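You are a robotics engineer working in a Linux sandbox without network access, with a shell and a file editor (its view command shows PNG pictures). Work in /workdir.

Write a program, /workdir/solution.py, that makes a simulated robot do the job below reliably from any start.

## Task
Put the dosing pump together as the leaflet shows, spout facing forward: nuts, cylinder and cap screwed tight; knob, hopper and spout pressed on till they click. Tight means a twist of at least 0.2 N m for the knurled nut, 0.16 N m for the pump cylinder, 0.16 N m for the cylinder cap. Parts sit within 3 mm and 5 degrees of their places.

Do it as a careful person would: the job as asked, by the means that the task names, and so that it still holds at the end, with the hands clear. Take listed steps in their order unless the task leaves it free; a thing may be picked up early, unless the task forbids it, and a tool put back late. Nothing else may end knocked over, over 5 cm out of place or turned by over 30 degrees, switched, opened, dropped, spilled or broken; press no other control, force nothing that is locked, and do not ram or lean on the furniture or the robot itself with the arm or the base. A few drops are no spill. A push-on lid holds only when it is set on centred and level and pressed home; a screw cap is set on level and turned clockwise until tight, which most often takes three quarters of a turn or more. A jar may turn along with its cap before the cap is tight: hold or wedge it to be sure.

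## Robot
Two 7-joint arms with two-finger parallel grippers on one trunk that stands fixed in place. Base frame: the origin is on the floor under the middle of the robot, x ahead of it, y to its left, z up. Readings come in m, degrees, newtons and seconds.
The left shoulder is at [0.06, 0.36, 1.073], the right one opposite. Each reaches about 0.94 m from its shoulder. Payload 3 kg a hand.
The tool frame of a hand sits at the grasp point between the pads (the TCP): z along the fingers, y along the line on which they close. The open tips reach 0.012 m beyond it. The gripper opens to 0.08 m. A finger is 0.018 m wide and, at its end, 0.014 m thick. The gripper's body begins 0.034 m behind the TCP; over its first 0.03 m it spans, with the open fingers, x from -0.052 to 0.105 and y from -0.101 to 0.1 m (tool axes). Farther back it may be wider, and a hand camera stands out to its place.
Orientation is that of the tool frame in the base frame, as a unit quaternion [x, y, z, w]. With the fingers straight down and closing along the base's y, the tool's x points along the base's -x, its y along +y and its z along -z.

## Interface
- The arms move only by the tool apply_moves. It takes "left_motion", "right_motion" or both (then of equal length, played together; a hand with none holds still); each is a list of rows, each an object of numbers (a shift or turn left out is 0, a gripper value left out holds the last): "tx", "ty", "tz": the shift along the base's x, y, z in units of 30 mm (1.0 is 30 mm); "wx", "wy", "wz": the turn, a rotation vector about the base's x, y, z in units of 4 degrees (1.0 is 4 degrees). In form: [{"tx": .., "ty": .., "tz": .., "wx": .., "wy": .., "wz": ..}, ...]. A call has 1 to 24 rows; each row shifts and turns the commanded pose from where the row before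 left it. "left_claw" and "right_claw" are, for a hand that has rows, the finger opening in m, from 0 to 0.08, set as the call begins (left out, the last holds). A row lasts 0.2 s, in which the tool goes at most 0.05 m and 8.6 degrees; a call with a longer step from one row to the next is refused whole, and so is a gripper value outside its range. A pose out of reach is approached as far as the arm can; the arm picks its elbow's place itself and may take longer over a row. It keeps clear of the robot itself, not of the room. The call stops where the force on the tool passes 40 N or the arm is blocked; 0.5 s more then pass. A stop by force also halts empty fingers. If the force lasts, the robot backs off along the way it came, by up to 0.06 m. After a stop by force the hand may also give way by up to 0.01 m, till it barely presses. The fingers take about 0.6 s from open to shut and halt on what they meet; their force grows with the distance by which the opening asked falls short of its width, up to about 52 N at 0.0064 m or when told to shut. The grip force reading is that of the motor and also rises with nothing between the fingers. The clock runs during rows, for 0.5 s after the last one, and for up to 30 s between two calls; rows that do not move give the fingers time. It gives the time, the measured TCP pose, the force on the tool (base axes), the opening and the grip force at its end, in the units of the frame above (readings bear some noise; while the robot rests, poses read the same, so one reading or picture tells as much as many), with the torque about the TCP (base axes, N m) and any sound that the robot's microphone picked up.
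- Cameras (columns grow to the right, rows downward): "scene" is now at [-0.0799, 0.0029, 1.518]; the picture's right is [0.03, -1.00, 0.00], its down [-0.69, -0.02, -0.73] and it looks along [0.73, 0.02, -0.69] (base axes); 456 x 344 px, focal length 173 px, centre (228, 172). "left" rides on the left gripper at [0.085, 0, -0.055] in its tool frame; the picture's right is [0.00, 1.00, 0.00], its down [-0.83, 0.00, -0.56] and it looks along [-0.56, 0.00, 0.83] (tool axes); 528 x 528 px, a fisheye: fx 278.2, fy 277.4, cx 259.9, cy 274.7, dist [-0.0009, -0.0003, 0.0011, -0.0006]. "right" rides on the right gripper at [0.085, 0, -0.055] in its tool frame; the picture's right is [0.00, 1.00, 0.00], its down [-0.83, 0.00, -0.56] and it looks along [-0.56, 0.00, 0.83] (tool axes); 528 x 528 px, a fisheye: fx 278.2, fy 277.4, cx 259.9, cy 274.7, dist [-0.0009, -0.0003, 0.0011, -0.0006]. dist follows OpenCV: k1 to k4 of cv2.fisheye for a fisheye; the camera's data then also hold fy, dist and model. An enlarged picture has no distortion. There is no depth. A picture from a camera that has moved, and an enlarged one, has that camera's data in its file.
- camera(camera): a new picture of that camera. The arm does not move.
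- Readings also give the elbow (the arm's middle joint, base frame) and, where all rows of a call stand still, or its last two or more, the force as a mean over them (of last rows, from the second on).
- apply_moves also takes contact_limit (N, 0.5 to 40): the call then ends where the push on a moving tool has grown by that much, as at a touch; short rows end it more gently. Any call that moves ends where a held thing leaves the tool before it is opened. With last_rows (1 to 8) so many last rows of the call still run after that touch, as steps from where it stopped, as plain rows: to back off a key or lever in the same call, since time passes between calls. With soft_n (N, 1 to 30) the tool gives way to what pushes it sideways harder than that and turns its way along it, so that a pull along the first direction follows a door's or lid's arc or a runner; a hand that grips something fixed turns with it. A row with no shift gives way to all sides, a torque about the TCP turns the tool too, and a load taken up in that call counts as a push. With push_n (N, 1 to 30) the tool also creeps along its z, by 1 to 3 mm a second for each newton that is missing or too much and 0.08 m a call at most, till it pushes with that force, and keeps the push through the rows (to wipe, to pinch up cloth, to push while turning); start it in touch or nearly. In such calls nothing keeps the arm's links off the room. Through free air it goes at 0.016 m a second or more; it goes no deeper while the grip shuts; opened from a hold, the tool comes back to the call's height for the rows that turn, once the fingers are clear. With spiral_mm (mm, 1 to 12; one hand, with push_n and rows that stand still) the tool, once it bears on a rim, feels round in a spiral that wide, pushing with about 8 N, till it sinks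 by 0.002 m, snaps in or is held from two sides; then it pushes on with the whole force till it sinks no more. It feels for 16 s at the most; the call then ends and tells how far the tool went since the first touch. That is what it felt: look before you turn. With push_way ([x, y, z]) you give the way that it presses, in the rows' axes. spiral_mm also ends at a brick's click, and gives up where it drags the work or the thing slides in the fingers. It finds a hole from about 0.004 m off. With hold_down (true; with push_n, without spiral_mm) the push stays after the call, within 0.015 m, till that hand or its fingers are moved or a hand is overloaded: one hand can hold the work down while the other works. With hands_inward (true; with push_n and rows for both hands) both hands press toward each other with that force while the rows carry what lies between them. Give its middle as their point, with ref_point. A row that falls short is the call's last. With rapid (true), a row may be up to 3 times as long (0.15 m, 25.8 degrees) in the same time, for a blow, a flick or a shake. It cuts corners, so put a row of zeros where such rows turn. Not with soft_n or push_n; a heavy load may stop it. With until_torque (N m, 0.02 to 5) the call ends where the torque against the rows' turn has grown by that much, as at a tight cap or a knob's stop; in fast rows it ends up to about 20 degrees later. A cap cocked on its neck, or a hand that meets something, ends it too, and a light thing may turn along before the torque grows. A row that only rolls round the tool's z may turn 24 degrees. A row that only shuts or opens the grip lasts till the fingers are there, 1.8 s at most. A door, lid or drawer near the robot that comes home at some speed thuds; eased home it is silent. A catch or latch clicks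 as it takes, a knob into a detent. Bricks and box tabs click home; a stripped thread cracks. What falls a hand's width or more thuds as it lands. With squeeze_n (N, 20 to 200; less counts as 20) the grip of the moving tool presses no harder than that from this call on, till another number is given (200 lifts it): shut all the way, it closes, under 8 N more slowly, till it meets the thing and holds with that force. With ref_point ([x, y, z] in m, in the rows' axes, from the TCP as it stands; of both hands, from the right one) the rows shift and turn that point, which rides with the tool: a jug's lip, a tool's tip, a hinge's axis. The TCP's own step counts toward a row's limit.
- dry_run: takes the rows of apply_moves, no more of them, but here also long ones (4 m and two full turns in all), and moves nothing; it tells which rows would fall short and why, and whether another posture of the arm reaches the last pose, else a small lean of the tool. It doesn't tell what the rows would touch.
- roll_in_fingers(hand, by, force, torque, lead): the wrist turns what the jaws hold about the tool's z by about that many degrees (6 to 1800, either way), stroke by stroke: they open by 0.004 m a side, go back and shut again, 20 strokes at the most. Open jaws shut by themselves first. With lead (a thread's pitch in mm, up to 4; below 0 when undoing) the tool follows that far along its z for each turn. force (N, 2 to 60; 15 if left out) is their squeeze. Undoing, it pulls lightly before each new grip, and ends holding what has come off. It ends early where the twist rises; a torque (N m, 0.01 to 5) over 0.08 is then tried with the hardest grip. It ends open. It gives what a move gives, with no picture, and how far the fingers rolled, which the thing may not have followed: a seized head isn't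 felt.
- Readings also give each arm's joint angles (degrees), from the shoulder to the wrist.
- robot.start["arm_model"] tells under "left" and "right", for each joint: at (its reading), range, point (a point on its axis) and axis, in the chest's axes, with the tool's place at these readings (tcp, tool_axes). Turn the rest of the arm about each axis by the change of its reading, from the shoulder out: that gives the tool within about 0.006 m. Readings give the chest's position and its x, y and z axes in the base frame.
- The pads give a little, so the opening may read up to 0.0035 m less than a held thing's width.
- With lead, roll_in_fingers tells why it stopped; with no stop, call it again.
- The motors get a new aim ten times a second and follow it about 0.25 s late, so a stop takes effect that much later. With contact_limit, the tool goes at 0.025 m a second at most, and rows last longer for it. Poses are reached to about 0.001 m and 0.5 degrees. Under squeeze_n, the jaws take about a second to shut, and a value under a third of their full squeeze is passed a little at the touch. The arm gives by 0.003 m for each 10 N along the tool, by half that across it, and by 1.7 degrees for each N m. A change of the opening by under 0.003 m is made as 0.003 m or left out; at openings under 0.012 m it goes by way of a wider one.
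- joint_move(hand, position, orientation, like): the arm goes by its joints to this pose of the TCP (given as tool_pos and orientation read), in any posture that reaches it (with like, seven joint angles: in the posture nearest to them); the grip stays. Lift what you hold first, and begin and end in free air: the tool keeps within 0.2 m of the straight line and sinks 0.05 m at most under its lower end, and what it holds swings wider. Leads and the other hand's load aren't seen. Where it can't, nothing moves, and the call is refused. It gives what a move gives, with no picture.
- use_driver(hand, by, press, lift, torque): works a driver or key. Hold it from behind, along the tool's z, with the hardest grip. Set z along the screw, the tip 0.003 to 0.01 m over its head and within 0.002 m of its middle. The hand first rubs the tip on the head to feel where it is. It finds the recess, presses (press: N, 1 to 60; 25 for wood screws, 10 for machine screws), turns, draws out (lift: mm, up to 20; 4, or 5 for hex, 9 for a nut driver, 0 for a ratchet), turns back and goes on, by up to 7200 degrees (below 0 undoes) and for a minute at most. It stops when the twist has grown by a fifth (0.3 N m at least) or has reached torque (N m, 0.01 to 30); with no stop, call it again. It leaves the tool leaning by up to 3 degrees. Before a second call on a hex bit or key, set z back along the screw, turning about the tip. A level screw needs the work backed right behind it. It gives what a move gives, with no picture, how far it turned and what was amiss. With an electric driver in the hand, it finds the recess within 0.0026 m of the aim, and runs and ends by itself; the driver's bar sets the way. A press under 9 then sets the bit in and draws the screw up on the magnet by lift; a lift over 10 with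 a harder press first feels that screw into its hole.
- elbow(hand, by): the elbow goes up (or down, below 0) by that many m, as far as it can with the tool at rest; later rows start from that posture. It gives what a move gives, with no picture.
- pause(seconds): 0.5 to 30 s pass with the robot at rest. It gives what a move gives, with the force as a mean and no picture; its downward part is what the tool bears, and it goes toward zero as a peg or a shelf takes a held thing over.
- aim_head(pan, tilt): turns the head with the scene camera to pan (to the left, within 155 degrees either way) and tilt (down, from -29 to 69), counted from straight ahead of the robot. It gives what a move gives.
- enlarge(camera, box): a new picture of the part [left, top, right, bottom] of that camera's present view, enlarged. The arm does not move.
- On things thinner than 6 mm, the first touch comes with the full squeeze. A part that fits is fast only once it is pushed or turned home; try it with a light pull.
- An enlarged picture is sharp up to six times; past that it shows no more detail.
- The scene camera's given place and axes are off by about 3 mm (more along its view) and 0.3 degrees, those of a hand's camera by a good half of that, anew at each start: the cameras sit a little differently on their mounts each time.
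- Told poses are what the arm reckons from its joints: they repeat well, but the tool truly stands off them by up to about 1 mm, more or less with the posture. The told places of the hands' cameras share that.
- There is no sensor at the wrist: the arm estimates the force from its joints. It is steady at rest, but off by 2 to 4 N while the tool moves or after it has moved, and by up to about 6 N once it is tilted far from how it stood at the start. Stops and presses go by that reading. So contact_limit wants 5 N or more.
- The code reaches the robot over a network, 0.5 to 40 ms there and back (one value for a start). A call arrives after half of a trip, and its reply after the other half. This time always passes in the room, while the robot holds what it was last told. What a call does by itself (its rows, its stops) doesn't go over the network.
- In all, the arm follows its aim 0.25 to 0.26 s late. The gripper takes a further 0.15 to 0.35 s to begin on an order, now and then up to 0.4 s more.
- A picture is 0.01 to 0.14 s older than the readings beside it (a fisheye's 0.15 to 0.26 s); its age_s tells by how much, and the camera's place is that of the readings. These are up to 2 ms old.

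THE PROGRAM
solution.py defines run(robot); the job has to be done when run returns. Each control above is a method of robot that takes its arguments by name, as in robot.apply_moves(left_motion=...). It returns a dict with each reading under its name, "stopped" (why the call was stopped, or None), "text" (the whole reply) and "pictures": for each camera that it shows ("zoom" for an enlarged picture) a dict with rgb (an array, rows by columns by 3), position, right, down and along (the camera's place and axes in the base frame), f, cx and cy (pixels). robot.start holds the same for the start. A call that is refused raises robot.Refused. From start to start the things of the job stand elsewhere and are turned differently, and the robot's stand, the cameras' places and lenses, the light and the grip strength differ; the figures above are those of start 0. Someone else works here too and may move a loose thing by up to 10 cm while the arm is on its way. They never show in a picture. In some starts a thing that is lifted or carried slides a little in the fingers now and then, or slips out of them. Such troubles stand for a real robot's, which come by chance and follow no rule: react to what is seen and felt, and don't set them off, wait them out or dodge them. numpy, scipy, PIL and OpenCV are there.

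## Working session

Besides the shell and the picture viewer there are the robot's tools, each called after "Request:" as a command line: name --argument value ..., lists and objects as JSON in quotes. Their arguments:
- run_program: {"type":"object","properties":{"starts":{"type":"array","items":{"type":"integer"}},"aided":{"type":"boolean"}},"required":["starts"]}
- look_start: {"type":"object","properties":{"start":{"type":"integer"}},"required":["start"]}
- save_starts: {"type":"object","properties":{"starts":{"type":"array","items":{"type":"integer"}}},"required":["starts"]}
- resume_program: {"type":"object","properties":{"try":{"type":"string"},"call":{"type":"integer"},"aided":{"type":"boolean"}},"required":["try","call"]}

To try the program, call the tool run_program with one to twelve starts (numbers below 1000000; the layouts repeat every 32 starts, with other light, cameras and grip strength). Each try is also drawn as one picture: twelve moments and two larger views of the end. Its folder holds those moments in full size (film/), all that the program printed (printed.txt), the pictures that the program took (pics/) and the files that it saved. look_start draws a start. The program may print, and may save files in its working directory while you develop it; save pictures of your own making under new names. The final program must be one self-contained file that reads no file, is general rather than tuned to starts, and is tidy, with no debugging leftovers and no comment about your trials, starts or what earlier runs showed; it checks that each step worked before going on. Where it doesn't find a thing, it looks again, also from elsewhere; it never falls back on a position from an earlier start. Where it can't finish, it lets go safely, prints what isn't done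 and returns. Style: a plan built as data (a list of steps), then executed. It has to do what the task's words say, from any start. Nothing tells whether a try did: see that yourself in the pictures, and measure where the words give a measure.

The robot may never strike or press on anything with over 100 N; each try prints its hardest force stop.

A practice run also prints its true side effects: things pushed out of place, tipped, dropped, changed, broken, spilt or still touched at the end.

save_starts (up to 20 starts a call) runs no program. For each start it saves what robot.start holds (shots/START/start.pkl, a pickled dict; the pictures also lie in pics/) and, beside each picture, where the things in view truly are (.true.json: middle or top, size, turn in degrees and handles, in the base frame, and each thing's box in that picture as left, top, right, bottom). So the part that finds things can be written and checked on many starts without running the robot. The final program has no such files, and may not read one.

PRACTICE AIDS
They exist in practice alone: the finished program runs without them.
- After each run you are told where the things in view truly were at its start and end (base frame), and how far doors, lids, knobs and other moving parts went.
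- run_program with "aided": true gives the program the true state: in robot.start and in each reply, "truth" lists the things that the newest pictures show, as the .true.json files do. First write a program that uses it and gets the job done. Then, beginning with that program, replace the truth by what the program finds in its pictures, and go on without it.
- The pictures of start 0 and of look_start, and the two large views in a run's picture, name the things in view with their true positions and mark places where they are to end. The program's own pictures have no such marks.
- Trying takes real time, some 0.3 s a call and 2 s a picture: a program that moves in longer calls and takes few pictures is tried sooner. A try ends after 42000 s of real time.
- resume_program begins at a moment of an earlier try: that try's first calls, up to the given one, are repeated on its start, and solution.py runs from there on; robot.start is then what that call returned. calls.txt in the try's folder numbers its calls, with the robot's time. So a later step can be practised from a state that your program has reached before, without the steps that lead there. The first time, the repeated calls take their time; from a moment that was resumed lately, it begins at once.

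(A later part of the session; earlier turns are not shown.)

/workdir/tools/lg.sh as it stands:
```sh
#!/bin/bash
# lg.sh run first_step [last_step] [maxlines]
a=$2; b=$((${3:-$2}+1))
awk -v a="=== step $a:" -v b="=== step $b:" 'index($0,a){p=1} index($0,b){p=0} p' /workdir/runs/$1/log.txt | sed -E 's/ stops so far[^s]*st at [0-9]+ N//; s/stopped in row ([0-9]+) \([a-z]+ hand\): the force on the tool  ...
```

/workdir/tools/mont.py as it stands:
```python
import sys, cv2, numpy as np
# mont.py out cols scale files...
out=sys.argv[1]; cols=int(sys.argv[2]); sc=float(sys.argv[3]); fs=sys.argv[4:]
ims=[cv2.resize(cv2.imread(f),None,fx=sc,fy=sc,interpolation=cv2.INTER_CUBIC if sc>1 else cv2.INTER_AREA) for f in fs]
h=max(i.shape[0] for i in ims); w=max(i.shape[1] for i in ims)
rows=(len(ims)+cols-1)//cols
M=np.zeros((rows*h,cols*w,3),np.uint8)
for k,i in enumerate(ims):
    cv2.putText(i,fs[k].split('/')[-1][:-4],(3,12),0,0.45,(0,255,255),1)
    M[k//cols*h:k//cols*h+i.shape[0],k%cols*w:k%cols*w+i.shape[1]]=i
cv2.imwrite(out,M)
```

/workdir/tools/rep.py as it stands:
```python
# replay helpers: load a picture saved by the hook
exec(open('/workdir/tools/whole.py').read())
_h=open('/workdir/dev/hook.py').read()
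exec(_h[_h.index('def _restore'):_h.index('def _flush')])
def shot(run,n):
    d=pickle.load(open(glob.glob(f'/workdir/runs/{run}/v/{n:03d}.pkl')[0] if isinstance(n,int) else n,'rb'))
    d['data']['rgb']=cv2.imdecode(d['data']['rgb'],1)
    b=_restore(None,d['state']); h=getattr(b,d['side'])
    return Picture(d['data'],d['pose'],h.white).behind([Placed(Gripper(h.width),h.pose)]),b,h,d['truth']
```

```bash
cd /workdir; sed -n 900,1200p dev/p3_job.py
```

```text
            seen, wanted = bench.inspect(hand, part), bench.stand @ part.pose
            error = 0 if seen is None else wrapped(yaw_of(seen) - yaw_of(wanted))
            if abs(error) < 2:
                return
            grasp = wanted @ upright((0, 0, 0), error) @ holds[index]
            if hand.feel(raised(grasp, 35 * MM), grasp):
                raise Setback(f"the fingers met something on the way to the {part.kind}")
            hand.close_on(grip.width * MM, grip.squeeze)
            hand.move(wanted @ holds[index], still=1)
            hand.move(claw=opening, still=1)


class Press:
    """Presses a part on till it clicks."""

    def __str__(self):
        return "pressing it on"

    def do(self, bench, part):
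        part.fast = part.fast or push_down(bench, part, (4, 4, 4, 3, 9))
        if not part.fast:
            raise Setback(f"the {part.kind} didn't click")


@dataclass
class Screw:
    """Runs a part down its thread in long strokes of the wrist, then tightens it to the torque."""
    height: float   # of the TCP over the table, mm
    degrees: float  # about how far it turns
    pitch: float
    torque: float   # from which on it counts as tight
    STROKE = 264
    MARGINS = (0.3, 0.3, 0.15)  # the wrist's reading of the twist is coarse; the last is for jaws that slip

    def __str__(self):
        return "screwing it tight"

    def do(self, bench, part):
        opening = (GRIPS[part.kind].width + 10) * MM
        hand, pose = hover_over(bench, part, self.height, opening)
        hand.move(raised(pose, 25 * MM))
        hand.settle(pose)
        back = hand.wrist - self.STROKE / 2
        for _ in range(int(self.degrees / self.STROKE) + 1):
            hand.spin(back, claw=opening)
            back = -self.STROKE
            if hand.spin(self.STROKE, claw=0, squeeze_n=22, until_torque=0.45):
                break
        hand.spin(hand.wrist, claw=opening)
        tight = any(hand.screw_home(self.torque + margin, self.pitch) for margin in self.MARGINS)
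        hand.rise(40 * MM, claw=opening, still=2)
        hand.resume_aim()
        if not tight:
            raise Setback(f"the {part.kind} didn't come tight")


@dataclass
class Mount:
    """Brings a part to its place; heights are those of its foot over the table, in mm."""
    kind: str
    u: float        # its place along the stand
    entry: float    # where it meets what guides it
    release: float  # where it is let go
    home: float     # where it ends
    finish: tuple = ()  # what is done to it then
    pin: str = ""   # the pin that it is aimed at, if it goes over one
    slack: float = 2.5  # how far over its home it may stay

    def __str__(self):
        side = "" if self.u == 0 else " on the IN side" if self.u < 0 else " on the OUT side"
        return ", ".join([f"setting the {self.kind} in{side}", *map(str, self.finish)])

    def choose(self, bench, part):
        """The cost, the hand, its hold and the part's turn at its place that have the fewest drawbacks."""
        grip, posts = GRIPS[self.kind], bench.posts(part)
        options = [(np.inf,)]
        for hand in [hand for hand in bench.hands if not part.fallen and hand is not part.holder]:
            for holds in part.holds():
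                picks, places = part.pose @ holds, bench.site(self.u, self.release) @ holds
                reach = min(hand.reach_to_spare(picks).max(), hand.reach_to_spare(places).max())
                if reach < 0 or off_centre(holds[0]) > 10 * MM or skewed(holds[0]):
                    continue
                picking = cost_of_taking(bench, hand, part, holds, posts) + abs(lean_of(holds[0])) / 12
                placing = hand.drawbacks(places, (grip.width + 10) * MM, posts,
                                         place_of(bench.site(self.u, self.entry)))
                cost = picking[:, None] + placing + np.abs(hand.roll(picks)[:, None] - hand.roll(places)) / 100
                i, j = np.unravel_index(np.argmin(cost), cost.shape)
                options.append((cost[i, j], hand, holds[i], holds[j] @ inverse(holds[i])))
        return min(options, key=lambda option: option[0])

    def take(self, bench):
        for bearable in HOPELESS * np.array([1, 2, 2, 2, 2]):
            part = bench.find(self.kind)
            cost, *choice = self.choose(bench, part)
            if cost < bearable:
                hand, hold, turning = choice
                pick_up(bench, hand, part, hold)
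                hand.load.goal = frame((self.u * MM, 0, self.home * MM)) @ turning
                return hand
            rearrange(bench, part)
        raise Setback(f"no hand can take the {self.kind} to its place")

    def aim(self, bench, hand):
        """Carries the part over its place, and measures both; gives the part's pose at the entry."""
        load, model = hand.load, MODELS[self.kind]
        entry = raised(load.goal, (self.entry - self.home) * MM)
        hover = raised(bench.stand @ entry, 25 * MM)
        if model.length:
            hover = min((hover @ frame((0, side * 65 * MM, -8 * MM)) for side in (-1, 1)),
                        key=lambda pose: apart(place_of(pose), hand.shoulder))
        hand.travel(hover @ inverse(load.grip))
        bench.measure_load(hand)
        if model.length:
            picture = bench.measure_stand(hand, model.box(bench.site(0, 14), 30 * MM))
        else:
            picture = bench.measure_stand(hand, moved(bench.stand @ entry, lattice((-32, 32), (-32, 32), -8)))
        entry = bench.stand @ entry
        if self.pin:
            pin = min((bench.site(u, self.entry) for u in ((-STUD, STUD) if model.length else [self.u])),
                      key=lambda pose: apart(place_of(pose), picture.eye))
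            tip = fit([picture], group([PINS[self.pin]]), pin, (1.5 * MM, 1.5 * MM, 0.03 * MM, 0.3, 0.3, 1e-3), 2 * MM)
            if tip.support > 0.35:
                entry[:2, 3] += tip.pose[:2, 3] - pin[:2, 3]
        return entry

    def lower(self, bench, hand, pose, height):
        """Lowers the part from a pose to a height (mm), and wiggles it off what it catches on.

        Gives the pose into which its guides have led it, or None if it stays caught."""
        part, bottom, caught = hand.load.part, TABLE + height * MM, pose[2, 3]

        def tool_at(z):
            return frame((*pose[:2, 3], z), pose[:3, :3]) @ inverse(hand.load.grip)

        for radius, swinging in ((2, True), (2, False), (3, True), (3, False), (0, False)):
            hand.move(tool_at(bottom - 1.2 * MM), contact_limit=14 if part.model.length else 9, still=1)
            if part.model.length:
                bench.measure_load(hand)
            now = hand.pose @ hand.load.grip
            spine = moved(now, part.spine())
            highest, low_end = spine[:, 2].max(), spine[np.argmin(spine[:, 2])]
            if highest < caught - 1.5 * MM:
                pose, caught = levelled(now), highest
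            if highest < bottom + 1.8 * MM:
                return pose
            if radius:
                hand.move(tool_at(highest + 0.5 * MM), contact_limit=25)
                one_end_in = highest > low_end[2] + 2.5 * MM
                hand.wiggle(4 * MM, radius * MM, low_end if swinging and one_end_in else None, contact_limit=25)
        return None

    def set_in(self, bench):
        hand = bench.busy
        if hand.load and (hand.load.goal is None or hand.load.tries == 2):
            set_down(bench, hand)
        if not hand.load:
            hand = self.take(bench)
        hand.load.tries += 1
        entry, plate = self.aim(bench, hand), MODELS[self.kind].length > 0
        if plate:
            hand.move(raised(entry, 17 * MM) @ inverse(hand.load.grip))
        hand.settle(raised(entry, 4 * MM) @ inverse(hand.load.grip))
        hand.clicked, pose = False, entry
        for height in (*(STUD_STAGES if plate else ()), self.release):
            pose = self.lower(bench, hand, pose, height)
            if pose is None:
                hand.rise(entry[2, 3] + 8 * MM - (hand.pose @ hand.load.grip)[2, 3], contact_limit=25)
                raise Setback(f"the {self.kind} didn't go in")
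        part = Part(self.kind, hand.load.goal, hand.clicked)
        bench.fitted.append(part)
        hand.load = None
        hand.move(claw=hand.width + 10 * MM, still=1)
        hand.rise((110 if plate else 35) * MM, still=2)
        hand.resume_aim()
        return part

    def locate(self, bench, part, hand=None):
        """Where the part sits on the stand, at a second look if need be; if it isn't there, it counts as fallen."""
        height = max(self.entry + 30, *((other.pose[2, 3] + other.model.height) / MM - 10 for other in bench.fitted))
        for _ in range(2):
            hand = hand or hover_over(bench, part, height, 0.08, 70 if part.model.length else 0)[0]
            seen = bench.inspect(hand, part)
            if seen is not None:
                return seen
            bench.snags.append(hand.pose)
            hand = None
        bench.fitted.remove(part)
        bench.lose(self.kind, bench.stand @ part.pose)
        raise Setback(f"the {self.kind} is not at its place")

    def check(self, bench, part):
        """Makes sure that the part is at home; one that only has to be set in is else taken out again."""
        seen = self.locate(bench, part, bench.busy)
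        if moved(seen, part.spine())[:, 2].max() > TABLE + (self.home + self.slack) * MM:
            if not self.finish:
                bench.fitted.remove(part)
                bench.loose.insert(0, Part(self.kind, seen))
            raise Setback(f"the {self.kind} sits too high")
        if part.model.nozzle and abs(wrapped(yaw_of(seen) - yaw_of(bench.stand))) > 5:
            raise Setback(f"the {self.kind} doesn't face forward")

    def do(self, bench):
        part = next((part for part in bench.fitted
                     if part.kind == self.kind and abs(part.pose[0, 3] - self.u * MM) < MM), None)
        if part is None:
            part = self.set_in(bench)
        else:
            self.locate(bench, part)
        for action in self.finish:
            action.do(bench, part)
        self.check(bench, part)


SCREW_NUT = Screw(height=84, degrees=2200, pitch=1.25, torque=0.2)
SCREW_CYLINDER = Screw(height=128, degrees=720, pitch=1.5, torque=0.16)
SCREW_CAP = Screw(height=144, degrees=720, pitch=1.5, torque=0.16)
PLAN = [
    Survey(),
    BringNear(),
    Mount("block", 0, entry=79, release=14, home=14, pin="stud"),
    Mount("seat", -PORT, entry=44, release=38, home=26),
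    Mount("seat", PORT, entry=44, release=38, home=26),
    Mount("ball", -PORT, entry=47, release=47, home=32),
    Mount("ball", PORT, entry=47, release=47, home=32),
    Mount("gasket", 0, entry=79, release=55.5, home=44, pin="stud", slack=9),
    Mount("cover", 0, entry=79, release=47, home=47, pin="stud"),
    Mount("nut", -STUD, entry=79, release=75, home=67, pin="stud", finish=(SCREW_NUT,)),
    Mount("nut", STUD, entry=79, release=75, home=67, pin="stud", finish=(SCREW_NUT,)),
    Mount("cylinder", 0, entry=67, release=61, home=57, finish=(SCREW_CYLINDER,)),
    Mount("piston", 0, entry=133, release=72, home=72),
    Mount("cap", 0, entry=172, release=128, home=124, pin="rod", finish=(SCREW_CAP,)),
    Mount("knob", 0, entry=172, release=165, home=164, pin="rod", finish=(Press(),)),
    Mount("hopper", -PORT, entry=67, release=58, home=57, finish=(Press(),)),
    Mount("spout", PORT, entry=67, release=58, home=57, finish=(Align(), Press())),
]
ATTEMPTS = 10


def carry_out(step, bench, refused):
    """Does a step, with further attempts after setbacks; tells whether it is done."""
    bench.snags.clear()
    for attempt in range(ATTEMPTS):
        try:
            if attempt:
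                bench.recover()
            step.do(bench)
            return True
        except (Setback, refused) as trouble:
            print(f"Setback in {step}: {trouble}")
        except Lost as trouble:
            print(f"Giving up {step}: {trouble}")
            break
    return False


def run(robot):
    bench = Bench(robot)
    remaining = list(PLAN)
    while remaining and carry_out(remaining[0], bench, robot.Refused):
        print(f"Done: {remaining.pop(0)}")
    for step in remaining:
        print(f"Not done: {step}")
    try:
        if remaining:
            bench.recover()
        if bench.busy and bench.busy.load:
            set_down(bench, bench.busy)
        bench.use(None)
    except (Setback, robot.Refused) as trouble:
        print(f"Not done: taking the hands away ({trouble})")
```

```bash
cd /workdir; cat dev/p2_arm.py
```

```text
# ---------------------------------------------------------------- the arms

DOWN = np.diag([-1.0, 1.0, -1.0])
ROW_KEYS = ("tx", "ty", "tz", "wx", "wy", "wz")
HOPELESS = 20.0  # drawbacks from which on a pose is not used


class Setback(Exception):
    """Something went wrong that another attempt may mend."""


class Lost(Exception):
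    """A part can't be found anywhere."""


def pointing(yaw, lean=0.0):
    """The tool's rotation with the fingers down, leaning by lean toward the bearing yaw."""
    return turn("z", yaw) @ turn("y", -lean) @ DOWN


def heading(poses):
    return np.degrees(np.arctan2(-poses[..., 0, 1], poses[..., 1, 1]))


def lean_of(pose):
    forward, _, upward = turn("z", -heading(pose)) @ pose[:3, 2]
    return float(np.degrees(np.arctan2(forward, -upward)))


def raised(pose, height):
    return frame(UP * height) @ pose


def drawn_back(poses, distance):
    """Tool poses, each moved backward along its fingers."""
    result = np.array(poses)
    result[..., :3, 3] -= np.asarray(distance)[..., None] * poses[..., :3, 2]
    return result


def difference(start, end):
    """The shift (m) and the rotation vector (degrees), in base axes, from one pose to another."""
    return end[:3, 3] - start[:3, 3], np.degrees(Rotation.from_matrix(end[:3, :3] @ start[:3, :3].T).as_rotvec())


def carried(poses, points):
    """The points as each of several poses carries them."""
    return np.einsum("nij,pj->npi", poses[:, :3, :3], points) + poses[:, None, :3, 3]


def finger_points(width):
    inner = width / 2 / MM
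    return np.vstack([lattice((-9, 0, 9), np.outer((-1, 1), (inner, inner + 14 + 0.3 * (12 - z))), z)
                      for z in (12, -3, -18, -33)])


@dataclass
class Gripper:
    """The fingers and the palm, as a shape that hides things from the hand's camera."""
    width: float

    def contains(self, points):
        x, y, z = np.moveaxis(points, -1, 0)
        depth = np.abs(y) - self.width / 2
        fingers = (np.abs(x) < 0.011) & (z < 0.013) & (depth > -0.0005) & (depth < 0.016 + 0.3 * (0.012 - z))
        return fingers | ((np.abs(x) < 0.023) & (np.abs(y) < 0.103) & (z < -0.033))


BODY_POINTS = np.vstack([lattice((-21, -10, 0, 10, 21), np.linspace(-101, 101, 21), -34),
                         lattice((-21, 21), np.linspace(-101, 101, 21), (-50, -66, -82, -100)),
                         lattice((-53, -40, -28), (-16, 0, 16), (-44, -80)),
                         lattice((35, 50, 68, 86, 105), (-15, 0, 15), (-40, -80)),
                         (circle(6)[:, None] * 48 - UP * np.array([[130], [190], [250]])).reshape(-1, 3) * MM])


def beside_and_above(points, posts):
    """How far points are from the sides, and over the tops, of upright posts (rows of x, y, radius, top)."""
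    offsets = points[..., None, :] - posts[:, [0, 1, 3]]
    return np.hypot(offsets[..., 0], offsets[..., 1]) - posts[:, 2], offsets[..., 2]


def gaps(points, posts):
    """How far each set of points keeps from the posts."""
    beside, above = beside_and_above(points, posts)
    apart_both_ways = (beside > 0) & (above > 0)
    return np.where(apart_both_ways, np.hypot(beside, above), np.maximum(beside, above)).min((-1, -2), initial=1.0)


def lack(value, wanted, unit):
    """A cost that grows with how far a value falls short of what is wanted."""
    return (np.maximum(wanted - value, 0) / unit) ** 2


def crowding(gap, wanted):
    """The cost of a tight spot; it rises steeply where things would collide."""
    return 16 * lack(gap, wanted, wanted) + lack(gap, -MM, 0.6 * MM)


def strain(roll):
    """The cost of a wrist that is turned this far from the middle of its range."""
    return lack(-np.abs(wrapped(roll)), -125, 6)


def resemblance(poses, snag):
    """The cost of tool poses that are like one in which something went wrong."""
    near = np.linalg.norm(poses[:, :2, 3] - snag[:2, 3], axis=1) < 30 * MM
    cosines = (poses[:, :3, :3] * snag[:3, :3]).sum(1)
    return near * (1.5 + 2.5 * cosines[:, 1] ** 12 + 2 * np.maximum(cosines[:, 0], 0) ** 12)


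class Hand:
    """One arm with its gripper and camera; the bench tells what it has to keep clear of."""

    def __init__(self, robot, side, bench):
        self.robot, self.side, self.bench = robot, side, bench
        self.sign = 1 if side == "left" else -1
        self.shoulder = np.array([0.06, 0.36 * self.sign, 1.073])
        self.clicked = False
        self.parked = True
        self.read(robot.start)
        self.aim = self.pose.copy()
        self.lens = Picture(robot.start["pictures"][side])
        self.camera = inverse(self.pose) @ self.lens.pose
        self.white = np.ones(3)
        self.load = None

    def read(self, reply):
        rotation = Rotation.from_quat(reply[f"{self.side}_orientation"]).as_matrix()
        self.pose = frame(reply[f"{self.side}_tool_pos"], rotation)
        self.force = np.array(reply[f"{self.side}_force"])
        self.width = reply[f"{self.side}_width"]
        self.wrist = self.sign * (reply[f"{self.side}_joint angles"][6] + 45)
        self.clicked |= "snap" in str(reply.get("heard"))
        return reply

    # ---- what the arm can do

    def easy_yaw(self, places):
        """The tool's yaw that leaves the wrist in the middle of its range."""
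        offsets = places - self.shoulder
        return np.degrees(np.arctan2(offsets[..., 1], offsets[..., 0])) - 45 * self.sign

    def roll(self, poses):
        return wrapped(heading(poses) - self.easy_yaw(poses[..., :3, 3]))

    def reach_to_spare(self, poses):
        along = poses[..., :3, 2]
        flange = poses[..., :3, 3] - 0.207 * along - self.shoulder
        return 0.719 - np.hypot((flange * along).sum(-1), np.linalg.norm(np.cross(flange, along), axis=-1) - 0.088)

    def forearm(self, poses):
        """For each tool pose, points on the axis of the joint at which the forearm ends."""
        along = poses[:, :3, 2]
        flange = poses[:, :3, 3] - 0.207 * along
        axis = np.cross(along, self.shoulder - flange)
        axis /= np.linalg.norm(axis, axis=1, keepdims=True)
        return (flange + 0.088 * np.cross(axis, along))[:, None] + axis[:, None] * [[-0.07], [0], [0.07]]

    def posts(self):
        """Upright posts that cover the gripper where it is."""
        points = moved(self.pose, np.vstack([BODY_POINTS, finger_points(self.width)]))
        return [(x, y, 4 * MM, z) for x, y, z in points[points[:, 2] > self.pose[2, 3]]]

    def within_reach(self, pose):
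        """The pose, drawn in toward the shoulder as far as need be."""
        inward = (self.shoulder - place_of(pose)) * (1, 1, 0)
        for _ in range(3):
            pose = frame(inward / np.linalg.norm(inward) * max(0, 4 * MM - self.reach_to_spare(pose))) @ pose
        return pose

    def drawbacks(self, poses, width, posts, watched=None):
        """A cost for each tool pose: for a stretched arm, a wrung wrist, tight spots, a blocked view, past setbacks."""
        body, forearm, outward = carried(poses, BODY_POINTS), self.forearm(poses), poses[:, :2, 3] - self.shoulder[:2]
        elbow_room = np.minimum(gaps(forearm, posts), self.bench.headroom(forearm)) - 55 * MM
        low, high = body.min((0, 1)), body.max((0, 1))
        posts = posts[(np.abs(posts[:, :2] - (low + high)[:2] / 2) < (high - low)[:2] / 2 + 0.04).all(1)]
        pointing_out = (poses[:, :2, 2] * outward).sum(1) / np.linalg.norm(outward, axis=1)
        lifted = raised(poses, np.clip(1.05 - poses[0, 2, 3], 0.05, 0.18))
        reach = np.minimum(self.reach_to_spare(poses), self.reach_to_spare(lifted) + 5 * MM)
        cost = (lack(reach, 16 * MM, 3.3 * MM) + strain(self.roll(poses)) + lack(-pointing_out, -0.65, 0.01)
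                + 1.4 * crowding(gaps(body, posts), 10 * MM) + 3 * crowding(self.bench.headroom(body), 10 * MM)
                + 0.7 * crowding(gaps(carried(poses, finger_points(width)), posts), 5 * MM)
                + crowding(elbow_room, 15 * MM))
        if watched is not None:
            eyes = (poses @ self.camera)[:, None, :3, 3] + 25 * MM * UP
            cost += 4 * (gaps(eyes + (watched - eyes) * np.linspace(0, 0.7, 12)[:, None], posts) < 3 * MM)
        return cost + sum(resemblance(poses, snag) for snag in self.bench.snags[-3:])

    # ---- moving

    def play(self, rows, claw=None, firmly=False, **options):
        """Plays rows and tells whether they were stopped; a stop that wasn't asked for is a setback."""
        may_stop = firmly or any(name in options for name in ("contact_limit", "until_torque", "push_n"))
        self.parked = False
        if claw is not None:
            options[f"{self.side}_claw"] = float(np.clip(claw, 0, 0.08))
        for first in range(0, len(rows), 24):
            reply = self.read(self.robot.apply_moves(**{f"{self.side}_motion": rows[first:first + 24]}, **options))
            stop = reply["stopped"] or ("the arm fell short" if "out of reach" in reply["text"] else None)
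            if stop:
                self.aim = self.pose.copy()
                if not may_stop or "left the tool" in stop:
                    raise Setback(stop)
                return True
        return False

    def move(self, *poses, stride=0.035, still=0, **options):
        """Goes through the poses on straight lines."""
        rows = []
        for pose in poses:
            shift, rotation = difference(self.aim, pose)
            count = max(1, int(np.ceil(max(np.linalg.norm(shift) / stride, np.linalg.norm(rotation) / 8.3))))
            marks = np.round(np.linspace(0 * shift, shift, count + 1), 4)  # the arm takes shifts to 0.1 mm
            rows += [dict(zip(ROW_KEYS, np.r_[step / 0.03, rotation / 4 / count].tolist()))
                     for step in np.diff(marks, axis=0)]
            self.aim = frame(place_of(self.aim) + marks[-1], pose[:3, :3])
        return self.play(rows + [{}] * still, **options)

    def feel(self, *poses, **options):
        """Goes through the poses till it touches; a stop at the very start may be mere friction in the arm."""
        start = self.pose
        stopped = self.move(*poses, contact_limit=8, **options)
        if stopped and np.linalg.norm(difference(start, self.pose)[0]) < 5 * MM:
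            stopped = self.move(*poses, contact_limit=15, **options)
        return stopped

    def rise(self, height, **options):
        return self.move(raised(self.aim, height), **options)

    def wiggle(self, depth, radius, pivot=None, **options):
        """Goes down by depth on a star-shaped path, so that what bears on a rim slips off it.

        With a pivot, the tool mostly swings to and fro about that point."""
        start, count, corners = self.aim, 12, []
        for k in range(1, count):
            offset = turn("z", 154 * k) @ (radius, 0, 0)
            change = frame(offset)
            if pivot is not None:
                swing = np.degrees(offset[0] / apart(pivot, start[:, 3]))
                change = upright(pivot + 0.3 * offset, swing) @ frame(-pivot)
            corners.append(raised(change @ start, -depth * k / count))
        return self.move(*corners, raised(start, -depth), stride=1.1 * radius, **options)

    def spin(self, degrees, **options):
        """Sets the fingers, then turns the upright tool clockwise about itself."""
        count = max(1, int(np.ceil(abs(degrees) / 24)))
        self.aim = frame(place_of(self.aim), turn("z", -degrees) @ self.aim[:3, :3])
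        return self.play([{}] + [{"wz": float(-degrees / count / 4)}] * count, **options)

    def resume_aim(self):
        """At rest in free air: takes the measured pose for the commanded one if the two have come apart."""
        shift, rotation = difference(self.aim, self.pose)
        if np.linalg.norm(shift) > 1.5 * MM or np.linalg.norm(rotation) > 0.9:
            self.aim = self.pose.copy()

    def route(self, goal, count):
        """Poses straight across from the present aim to the goal, at no height, that keep the wrist in range."""
        ends = [np.r_[pose[:2, 3], 0, self.roll(pose), lean_of(pose)] for pose in (self.aim, goal)]
        return np.array([frame(way[:3], pointing(self.easy_yaw(way[:3]) + way[3], way[4]))
                         for way in np.linspace(*ends, count)])

    def travel(self, goal, **options):
        """Goes up as far as need be, across and down to the goal, and comes to rest there."""
        points = [BODY_POINTS, finger_points(max(self.width, options.get("claw", 0)))]
        if self.load:
            points.append(moved(self.load.grip, self.load.part.hull()))
        points = carried(self.route(goal, 24), np.vstack(points))
        beside, above = beside_and_above(points, self.bench.posts())
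        height = max(TABLE + 50 * MM - points[..., 2].min(), 15 * MM - above[beside < 15 * MM].min(initial=1.0))
        heights = np.maximum(np.linspace(self.aim[2, 3], goal[2, 3], 4), height)
        stations = [self.within_reach(raised(pose, z)) for pose, z in zip(self.route(goal, 4), heights)]
        first = 0 if height > self.aim[2, 3] + 4 * MM else 1
        last = 4 if height > goal[2, 3] + 4 * MM else 3
        self.move(*stations[first:last], self.within_reach(goal), still=2, **options)
        self.resume_aim()

    def park(self):
        """Leaves the room over the table."""
        place = np.array([0.5, 0.42 * self.sign, 1.0])
        self.travel(frame(place, pointing(self.easy_yaw(place) + np.clip(self.roll(self.aim), -90, 90))))
        self.parked = True

    def settle(self, goal):
        """Goes to a near pose as exactly as the arm can."""
        self.move(goal, stride=0.015, still=1)
        shift, rotation = difference(self.pose, goal)
        if np.linalg.norm(shift) > 1.0 * MM or np.linalg.norm(rotation) > 0.4:
            self.aim = frame(place_of(goal) - 0.7 * shift,
                             Rotation.from_rotvec(-0.7 * rotation, True).as_matrix() @ goal[:3, :3])
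            self.move(goal, still=1)

    def screw_home(self, torque, pitch):
        """Screws on what is between the fingers; tells whether the twist rose to the torque."""
        reply = self.read(self.robot.roll_in_fingers(hand=self.side, by=500, force=40, torque=torque, lead=pitch))
        self.aim = self.pose.copy()
        return "torque asked for" in (reply["stopped"] or "")

    def close_on(self, width, squeeze, slack=2.5 * MM):
        self.move(claw=0, still=2, squeeze_n=squeeze)
        if not -2.5 * MM < self.width - width < slack:
            raise Setback(f"the jaws shut to {self.width / MM:.0f} mm instead of {width / MM:.0f} mm")

    # ---- seeing

    def picture(self, data):
        return Picture(data, self.pose @ self.camera, self.white).behind([Placed(Gripper(self.width), self.pose)])

    def view(self):
        """The camera's whole view."""
        return self.picture(self.robot.camera(camera=self.side)["pictures"][self.side])

    def closeup(self, points):
        """An enlarged picture that takes in these points."""
        pixels = self.lens.project(points, self.pose @ self.camera)
        low, high = pixels.min(0), pixels.max(0)
        half = float(np.clip((high - low).max() / 2, 44, 190))
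        middle = np.clip((low + high) / 2, half + 1, 527 - half)
        box = [int(round(v)) for v in (*(middle - half), *(middle + half))]
        return self.picture(self.robot.enlarge(camera=self.side, box=box)["pictures"]["zoom"])

    def calibrate(self):
        """Takes the white from the table top, and the camera's seat from where it shows the open fingertips."""
        self.white = np.ones(3)
        view = self.view()
        plan, shown = view.plan(np.arange(0.58, 0.9, 4 * MM), view.eye[1] + np.arange(-0.3, 0.3, 4 * MM), TABLE)
        brightness = plan[shown].sum(1)
        self.white = np.median(plan[shown][brightness > np.median(brightness)], 0)
        picture = self.closeup(moved(self.pose, lattice(9, (-60, 60), (-10, 15))))
        picture.screens = []
        seen = best(fit([picture], fingertips(self.width), frame(depth * picture.pose[:3, 2]) @ self.pose,
                        [3 * MM] * 3 + [0.15] * 3, slide=7 * MM) for depth in np.arange(-10, 11, 2) * MM)
        if seen.score > 0.5:
            self.camera = inverse(seen.pose) @ picture.pose
```

```bash
cd /workdir; ls runs | grep ^048; cat tools/why.py; W=200 tools/lg.sh 048_start60 15 15 70
```

```text
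048_start60
048_start61
048_start62
048_start63
048_start64
048_start65
048_start66
048_start67
# why.py run picture kind : cost breakdown of the holds for a stray part
exec(open('/workdir/tools/rep.py').read())
def breakdown(b,hand,part,hold,posts):
    back=shortfall(b,part,hold[None]); p=drawn_back((part.pose@hold)[None],back); body=carried(p,BODY_POINTS)
    grip=part.grip(drawn_back(hold,back[0]))
    own=min([s.gaps(carried(drawn_back(hold[None],back),np.vstack([BODY_POINTS,finger_points(part.opening(hold))])))[0] for s in part.model.shapes if isinstance(s,Lathe)] or [0])
    return (f"{hand.side[0]} head {heading(p)[0]:.0f} lean {lean_of(p[0]):.0f} skew {np.degrees(np.arcsin(hold[2,1])):.0f} erect {erecting_lean(grip):.0f} w {hold[2,3]/MM:.0f} | reach {hand.reach_to_spare(p)[0]/MM:.0f} roll {hand.roll(p)[0]:.0f} "
        f"body {gaps(body,posts)[0]/MM:.0f} ground {b.headroom(body)[0]/MM:.0f} fing {gaps(carried(p,finger_points(part.opening(hold))),posts)[0]/MM:.0f} own {own/MM:.0f} back {back[0]/MM:.1f} offer {cost_of_offering(part,grip):.0f}")
def why(b,part,top=3):
    posts=b.posts(part); b.snags=[]
    print(part.kind,'mid',middle_of(part.model,part.pose).round(3),'axis',part.pose[:3,2].round(2),'stand',place_of(b.stand).round(3),round(yaw_of(b.stand)))
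    rows=[]
    for hand in b.hands:
        for holds in part.holds():
            holds=holds[(part.pose@holds)[:,2,2]<-.55]
            if len(holds):
                cost=cost_of_taking(b,hand,part,holds,posts); i=np.argmin(cost)
                grip=part.grip(drawn_back(holds[i],shortfall(b,part,holds[i][None])[0]))
                rows.append((cost[i],cost_of_offering(part,grip),hand,holds[i]))
    for key in (lambda r:r[0],lambda r:r[0]+r[1]):
        for r in sorted(rows,key=key)[:top]: print(f'  {r[0]:.0f}',breakdown(b,r[2],part,r[3],posts))
        print('  --')
if __name__=='__main__':
    for n in sys.argv[2].split(','):
        p,b,h,tr=shot(sys.argv[1],int(n)); part=next(q for q in b.loose if q.kind==sys.argv[3]); why(b,part)
465 === step 15: setting the hopper in on the IN side,pressing it on   cpu 174 wall 1302
465 plan mount hopper tilt 0 cost 1.2
466 R r15 dt5.3 claw: 0.0756 [857.1,-248.3,873.9] y135 l-10 q7 -115 F [1.4,0.1,-1.3] T-0.09 w75.6
p134 468 fit hopper sup 0.93 col 1.00 m 189 at [855.7,-247.8,745.0] yaw -0.0 tilt 0.0 shift [-0.1,-0.1,-0.0] | err [-0.3,0.2] z -0.0 yaw 0.0
468 R r1 dt1.1  [856.1,-248.0,859.1] y135 l-10 q7 -114 F [1.5,1.1,-0.2] T-0.10 w75.6
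469 R r2 dt1.8 cl: 8 [856.1,-248.3,828.0] y135 l-10 q7 -114 F [2.9,0.1,-0.6] T-0.11 w75.6
470 R r2 dt1.9 sq: 30,claw: 0.0 [856.1,-248.2,828.2] y135 l-10 q7 -114 F [2.7,0.2,-0.6] T-0.11 w54.4
471 R r3 dt1.1  [855.7,-248.2,848.4] y135 l-10 q7 -114 F [2.1,-0.7,-1.0] T-0.10 w54.4
472 R r2 dt1.0  [855.7,-248.0,906.1] y135 l-10 q7 -115 F [1.5,0.1,-0.9] T-0.15 w54.4
473 R r4 dt1.9 claw: 0.0704 [855.8,-248.0,966.0] y135 l-10 q7 -117 F [2.4,-0.7,-0.4] T-0.05 w70.2 heard: thud
473 >>> Setback in setting the hopper in on the IN side,pressing it on: FORCED DROP
474 R r10 dt4.5 claw: 0.0 [855.8,-248.0,966.0] y135 l-10 q7 -117 F [2.4,-0.6,-0.4] T-0.06 w0.0
475 R r1 dt1.0 claw: 0.012 [855.8,-248.0,966.0] y135 l-10 q7 -117 F [2.4,-0.6,-0.4] T-0.05 w11.9
476 R r3 dt2.1 cl: 20 [855.7,-248.8,995.4] y135 l-10 q7 -118 F [0.8,0.3,-0.3] T-0.19 w11.9
477 R r8 dt2.2 claw: 0.08 [854.3,-248.3,881.2] y90 l-0 q7 -78 F [0.7,-0.3,-0.8] T-0.03 w79.9
479 R r23 dt5.2 claw: 0.08 [855.5,-247.8,881.1] y-75 l-0 q7 82 F [1.6,-0.1,-2.2] T-0.04 w79.9
p136 480 fit stray hopper x2 m [0,-15] sup 0.13 mid [864.0,-246.0,790.0] tilt 3 | err [-64.0,-60.0,29.0] tilt 72 cpu 7.0
481 R r14 dt10.5 claw: 0.08 [812.3,-248.3,1009.7] y-0 l0 q7 11 F [1.8,-0.4,-0.3] T-0.10 w79.9
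p140 485 fit stray hopper x1 m [104,97] sup 0.62 col 1.00 mid [931.0,-184.0,760.0] tilt 70 | err [3.0,2.0,-1.0] tilt 72 cpu 4.3
486 R r8 dt13.7 claw: 0.08 [847.0,-201.6,876.7] y-0 l0 q7 13 F [1.6,-0.1,-1.4] T-0.05 w79.9
488 R r23 dt5.3 claw: 0.08 [847.1,-201.4,876.7] y150 l-0 q7 -132 F [1.5,0.2,-1.4] T-0.09 w79.9
p142 489 fit stray hopper x2 m [92,-15,-19] sup 0.49 col 1.00 mid [928.0,-186.0,763.0] tilt 72 | err [-0.0,-0.0,2.0] tilt 72 cpu 10.2
489 plan mount hopper tilt 72 cost inf
489 plan move hopper tilt 72 at [928.0,-186.0,763.0] cost 86.5 right lean -30 heading -169 waist 22 skew -42 set_down cpu 0.2
489 plan move hopper tilt 72 at [928.0,-186.0,763.0] cost 86.3 right lean -30 heading -169 waist 22 skew -42 set_down cpu 0.2
490 R r12 dt13.7 claw: 0.0572 [914.4,-205.1,814.5] y-169 l-30 q7 -166 F [2.4,-1.5,-1.8] T0.06 w56.9
p143 492 fit hopper sup 0.55 col 1.00 m 90 at [903.7,-223.5,748.6] yaw 9.8 tilt 72.2 shift [0.4,-1.0,-0.1] | err [-0.3,-0.8] z 39.6 yaw 0.0 tilt 72
492 R r1 dt0.8  [915.1,-206.2,801.7] y-169 l-30 q7 -167 F [1.4,-1.0,-1.0] T0.02 w56.9
493 R r2 dt1.3 cl: 8 [915.0,-206.4,796.3] y-169 l-30 q7 -167 F [3.0,-0.6,0.0] T0.01 w56.9 STOP-contact r1
493 >>> Setback in setting the hopper in on the IN side,pressing it on: the fingers met something on the way to the hopper
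494 R r1 dt1.2 claw: 0.0689 [914.8,-206.4,796.2] y-169 l-30 q7 -167 F [3.2,-0.7,-0.3] T0.01 w69.1
495 R r3 dt2.1 cl: 20 [914.6,-206.4,826.3] y-169 l-30 q7 -166 F [2.6,-0.8,-2.2] T-0.02 w69.1
496 R r8 dt2.2 claw: 0.08 [846.7,-203.2,876.7] y-180 l-0 q7 -162 F [2.1,0.5,-1.2] T-0.06 w79.9
498 R r23 dt5.3 claw: 0.08 [847.1,-202.7,877.2] y30 l-0 q7 -17 F [2.1,0.6,-1.5] T-0.20 w79.9
p145 499 fit stray hopper x2 m [118,-21,-24] sup 0.63 col 1.00 mid [928.0,-184.0,761.0] tilt 71 | err [-1.0,2.0,0.0] tilt 72 cpu 10.4
499 plan mount hopper tilt 71 cost inf
499 plan move hopper tilt 71 at [928.0,-184.0,761.0] cost 85.3 right lean -40 heading -169 waist 22 skew -42 set_down cpu 0.2
499 plan move hopper tilt 71 at [928.0,-184.0,761.0] cost 85.1 right lean -40 heading -169 waist 22 skew -42 set_down cpu 0.2
500 R r24 dt16.3 claw: 0.057 [915.3,-202.8,813.7] y-168 l-40 q7 -161 F [2.3,-1.5,-1.2] T0.07 w56.9
p146 502 fit hopper sup 0.55 col 1.00 m 70 at [905.2,-222.1,746.3] yaw 107.9 tilt 71.3 shift [1.2,-1.6,-0.1] | err [0.3,0.2] z 37.3 yaw 0.0 tilt 72
502 R r1 dt0.8  [913.7,-205.3,802.0] y-169 l-40 q7 -161 F [2.2,-1.0,-0.6] T0.12 w56.9
503 R r2 dt1.5 cl: 8 [914.7,-205.0,792.9] y-168 l-41 q7 -161 F [2.5,-1.7,-0.6] T0.21 w56.9 STOP-contact r1
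503 >>> Setback in setting the hopper in on the IN side,pressing it on: the fingers met something on the way to the hopper
504 R r1 dt0.9 claw: 0.0689 [913.8,-205.2,793.0] y-168 l-40 q7 -162 F [3.5,-1.8,-1.1] T0.14 w69.1
505 R r3 dt2.2 cl: 20 [913.0,-205.1,822.7] y-168 l-40 q7 -161 F [2.5,-1.5,-1.5] T0.19 w69.1
506 R r9 dt2.4 claw: 0.08 [846.3,-202.3,876.7] y-180 l0 q7 -163 F [2.6,0.2,-1.3] T-0.15 w79.9
508 R r23 dt5.3 claw: 0.08 [846.8,-202.0,876.8] y30 l0 q7 -18 F [1.1,1.1,-1.0] T-0.13 w79.9
p148 509 fit stray hopper x2 m [115,112,-8] sup 0.61 col 1.00 mid [930.0,-183.0,761.0] tilt 72 | err [-1.0,2.0,0.0] tilt 72 cpu 9.6
509 plan mount hopper tilt 72 cost inf
509 plan move hopper tilt 72 at [930.0,-183.0,761.0] cost 90.9 right lean -40 heading -169 waist 22 skew -42 set_down cpu 0.2
509 plan move hopper tilt 72 at [930.0,-183.0,761.0] cost 90.8 right lean -40 heading -169 waist 22 skew -42 set_down cpu 0.2
510 R r24 dt15.5 claw: 0.057 [915.9,-203.0,813.9] y-169 l-40 q7 -158 F [2.3,-1.4,-1.0] T0.21 w56.9
p149 512 fit hopper sup 0.53 col 1.00 m 65 at [906.3,-221.4,746.5] yaw 79.8 tilt 71.4 shift [1.1,-1.8,-0.2] | err [-0.3,-0.3] z 37.5 yaw 0.0 tilt 72
512 R r1 dt1.0  [915.1,-205.0,801.2] y-169 l-40 q7 -158 F [1.6,-0.8,-1.1] T0.11 w56.9
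513 R r2 dt1.4 cl: 8 [915.4,-204.8,792.9] y-169 l-40 q7 -158 F [2.7,-2.5,-0.2] T0.28 w56.9 STOP-contact r1
513 >>> Setback in setting the hopper in on the IN side,pressing it on: the fingers met something on the way to the hopper
514 R r1 dt0.9 claw: 0.0689 [914.7,-204.8,793.1] y-169 l-39 q7 -158 F [2.7,-2.5,-0.2] T0.21 w69.1
515 R r3 dt2.2 cl: 20 [913.9,-205.0,823.8] y-169 l-39 q7 -158 F [2.0,-1.6,-1.6] T0.10 w69.1
516 R r9 dt2.4 claw: 0.08 [846.9,-202.0,877.0] y165 l0 q7 -148 F [1.9,0.5,-1.1] T-0.17 w79.9
518 R r23 dt5.2 claw: 0.08 [847.3,-202.4,877.0] y15 l0 q7 -3 F [1.7,1.2,-0.7] T-0.13 w79.9
p151 519 fit stray hopper x2 m [124,-7,-29] sup 0.64 col 1.00 mid [931.0,-183.0,761.0] tilt 72 | err [-1.0,1.0,0.0] tilt 72 cpu 7.9
519 plan mount hopper tilt 72 cost inf
519 plan move hopper tilt 72 at [931.0,-183.0,761.0] cost 96.7 right lean -40 heading -170 waist 22 skew -42 set_down cpu 0.2
519 plan move hopper tilt 72 at [931.0,-183.0,761.0] cost 96.5 right lean -40 heading -170 waist 22 skew -42 set_down cpu 0.1
520 R r24 dt13.9 claw: 0.057 [917.9,-202.2,832.5] y-170 l-40 q7 -156 F [1.7,-2.3,-0.6] T0.28 w56.9
521 R r3 dt1.1 claw: 0.057 [918.0,-202.1,813.3] y-170 l-40 q7 -156 F [1.8,-1.5,-1.4] T0.19 w56.9
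p152 523 fit hopper sup 0.64 col 1.00 m 71 at [907.1,-220.8,746.4] yaw 41.1 tilt 71.4 shift [0.7,-1.7,-0.4] | err [-0.1,-0.9] z 37.4 yaw 0.0 tilt 72
523 R r1 dt1.0  [916.4,-203.7,801.4] y-170 l-40 q7 -155 F [1.9,-1.7,-1.4] T0.13 w56.9
524 R r2 dt1.5 cl: 8 [916.6,-204.2,793.0] y-170 l-40 q7 -156 F [2.4,-2.1,-1.2] T0.21 w56.9 STOP-contact r1
524 >>> Setback in setting the hopper in on the IN side,pressing it on: the fingers met something on the way to the hopper
```

```bash
cd /workdir; ls runs/048_start60/ runs/048_start60/film; python3 tools/mont.py /tmp/m.png 3 0.9 runs/048_start60/v/14{0,1,2,3}.jpg runs/048_start60/v/146.jpg runs/048_start60/v/137.jpg; python3 tools/why.py 048_start60 143 hopper
```

```text
runs/048_start60/:
calls.txt
film
film.png
log.txt
pics
printed.txt
s00.pkl
s01.pkl
s02.pkl
s03.pkl
s04.pkl
s05.pkl
s06.pkl
s07.pkl
s08.pkl
s09.pkl
s10.pkl
s11.pkl
s12.pkl
s13.pkl
s14.pkl
s15.pkl
s16.pkl
solution.py
v

runs/048_start60/film:
00_0s.png
01_47s.png
02_93s.png
03_139s.png
04_203s.png
05_299s.png
06_427s.png
07_598s.png
08_833s.png
09_978s.png
10_1148s.png
11_1287s.png
hopper mid [ 0.928 -0.186  0.763] axis [0.53 0.79 0.31] stand [0.683 0.098 0.74 ] -56
  69 r head -169 lean -30 skew -42 erect -96 w 22 | reach 7 roll 136 body 39 ground 13 fing 100 own 0 back 0.8 offer inf
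  101 r head -169 lean -40 skew -42 erect -106 w 22 | reach 18 roll 136 body 31 ground 1 fing 96 own 0 back 1.0 offer inf
  110 r head 41 lean 20 skew 14 erect 92 w 22 | reach -15 roll -14 body 21 ground 23 fing 88 own 3 back 11.9 offer 2
  --
  110 r head 41 lean 20 skew 14 erect 92 w 22 | reach -15 roll -14 body 21 ground 23 fing 88 own 3 back 11.9 offer 2
  121 r head 56 lean 30 skew -0 erect 102 w 22 | reach -9 roll 1 body 41 ground 8 fing 73 own 6 back 13.5 offer 2
  123 r head 26 lean 20 skew 28 erect 90 w 22 | reach -9 roll -29 body 8 ground 23 fing 98 own 0 back 11.9 offer 2
  --
```

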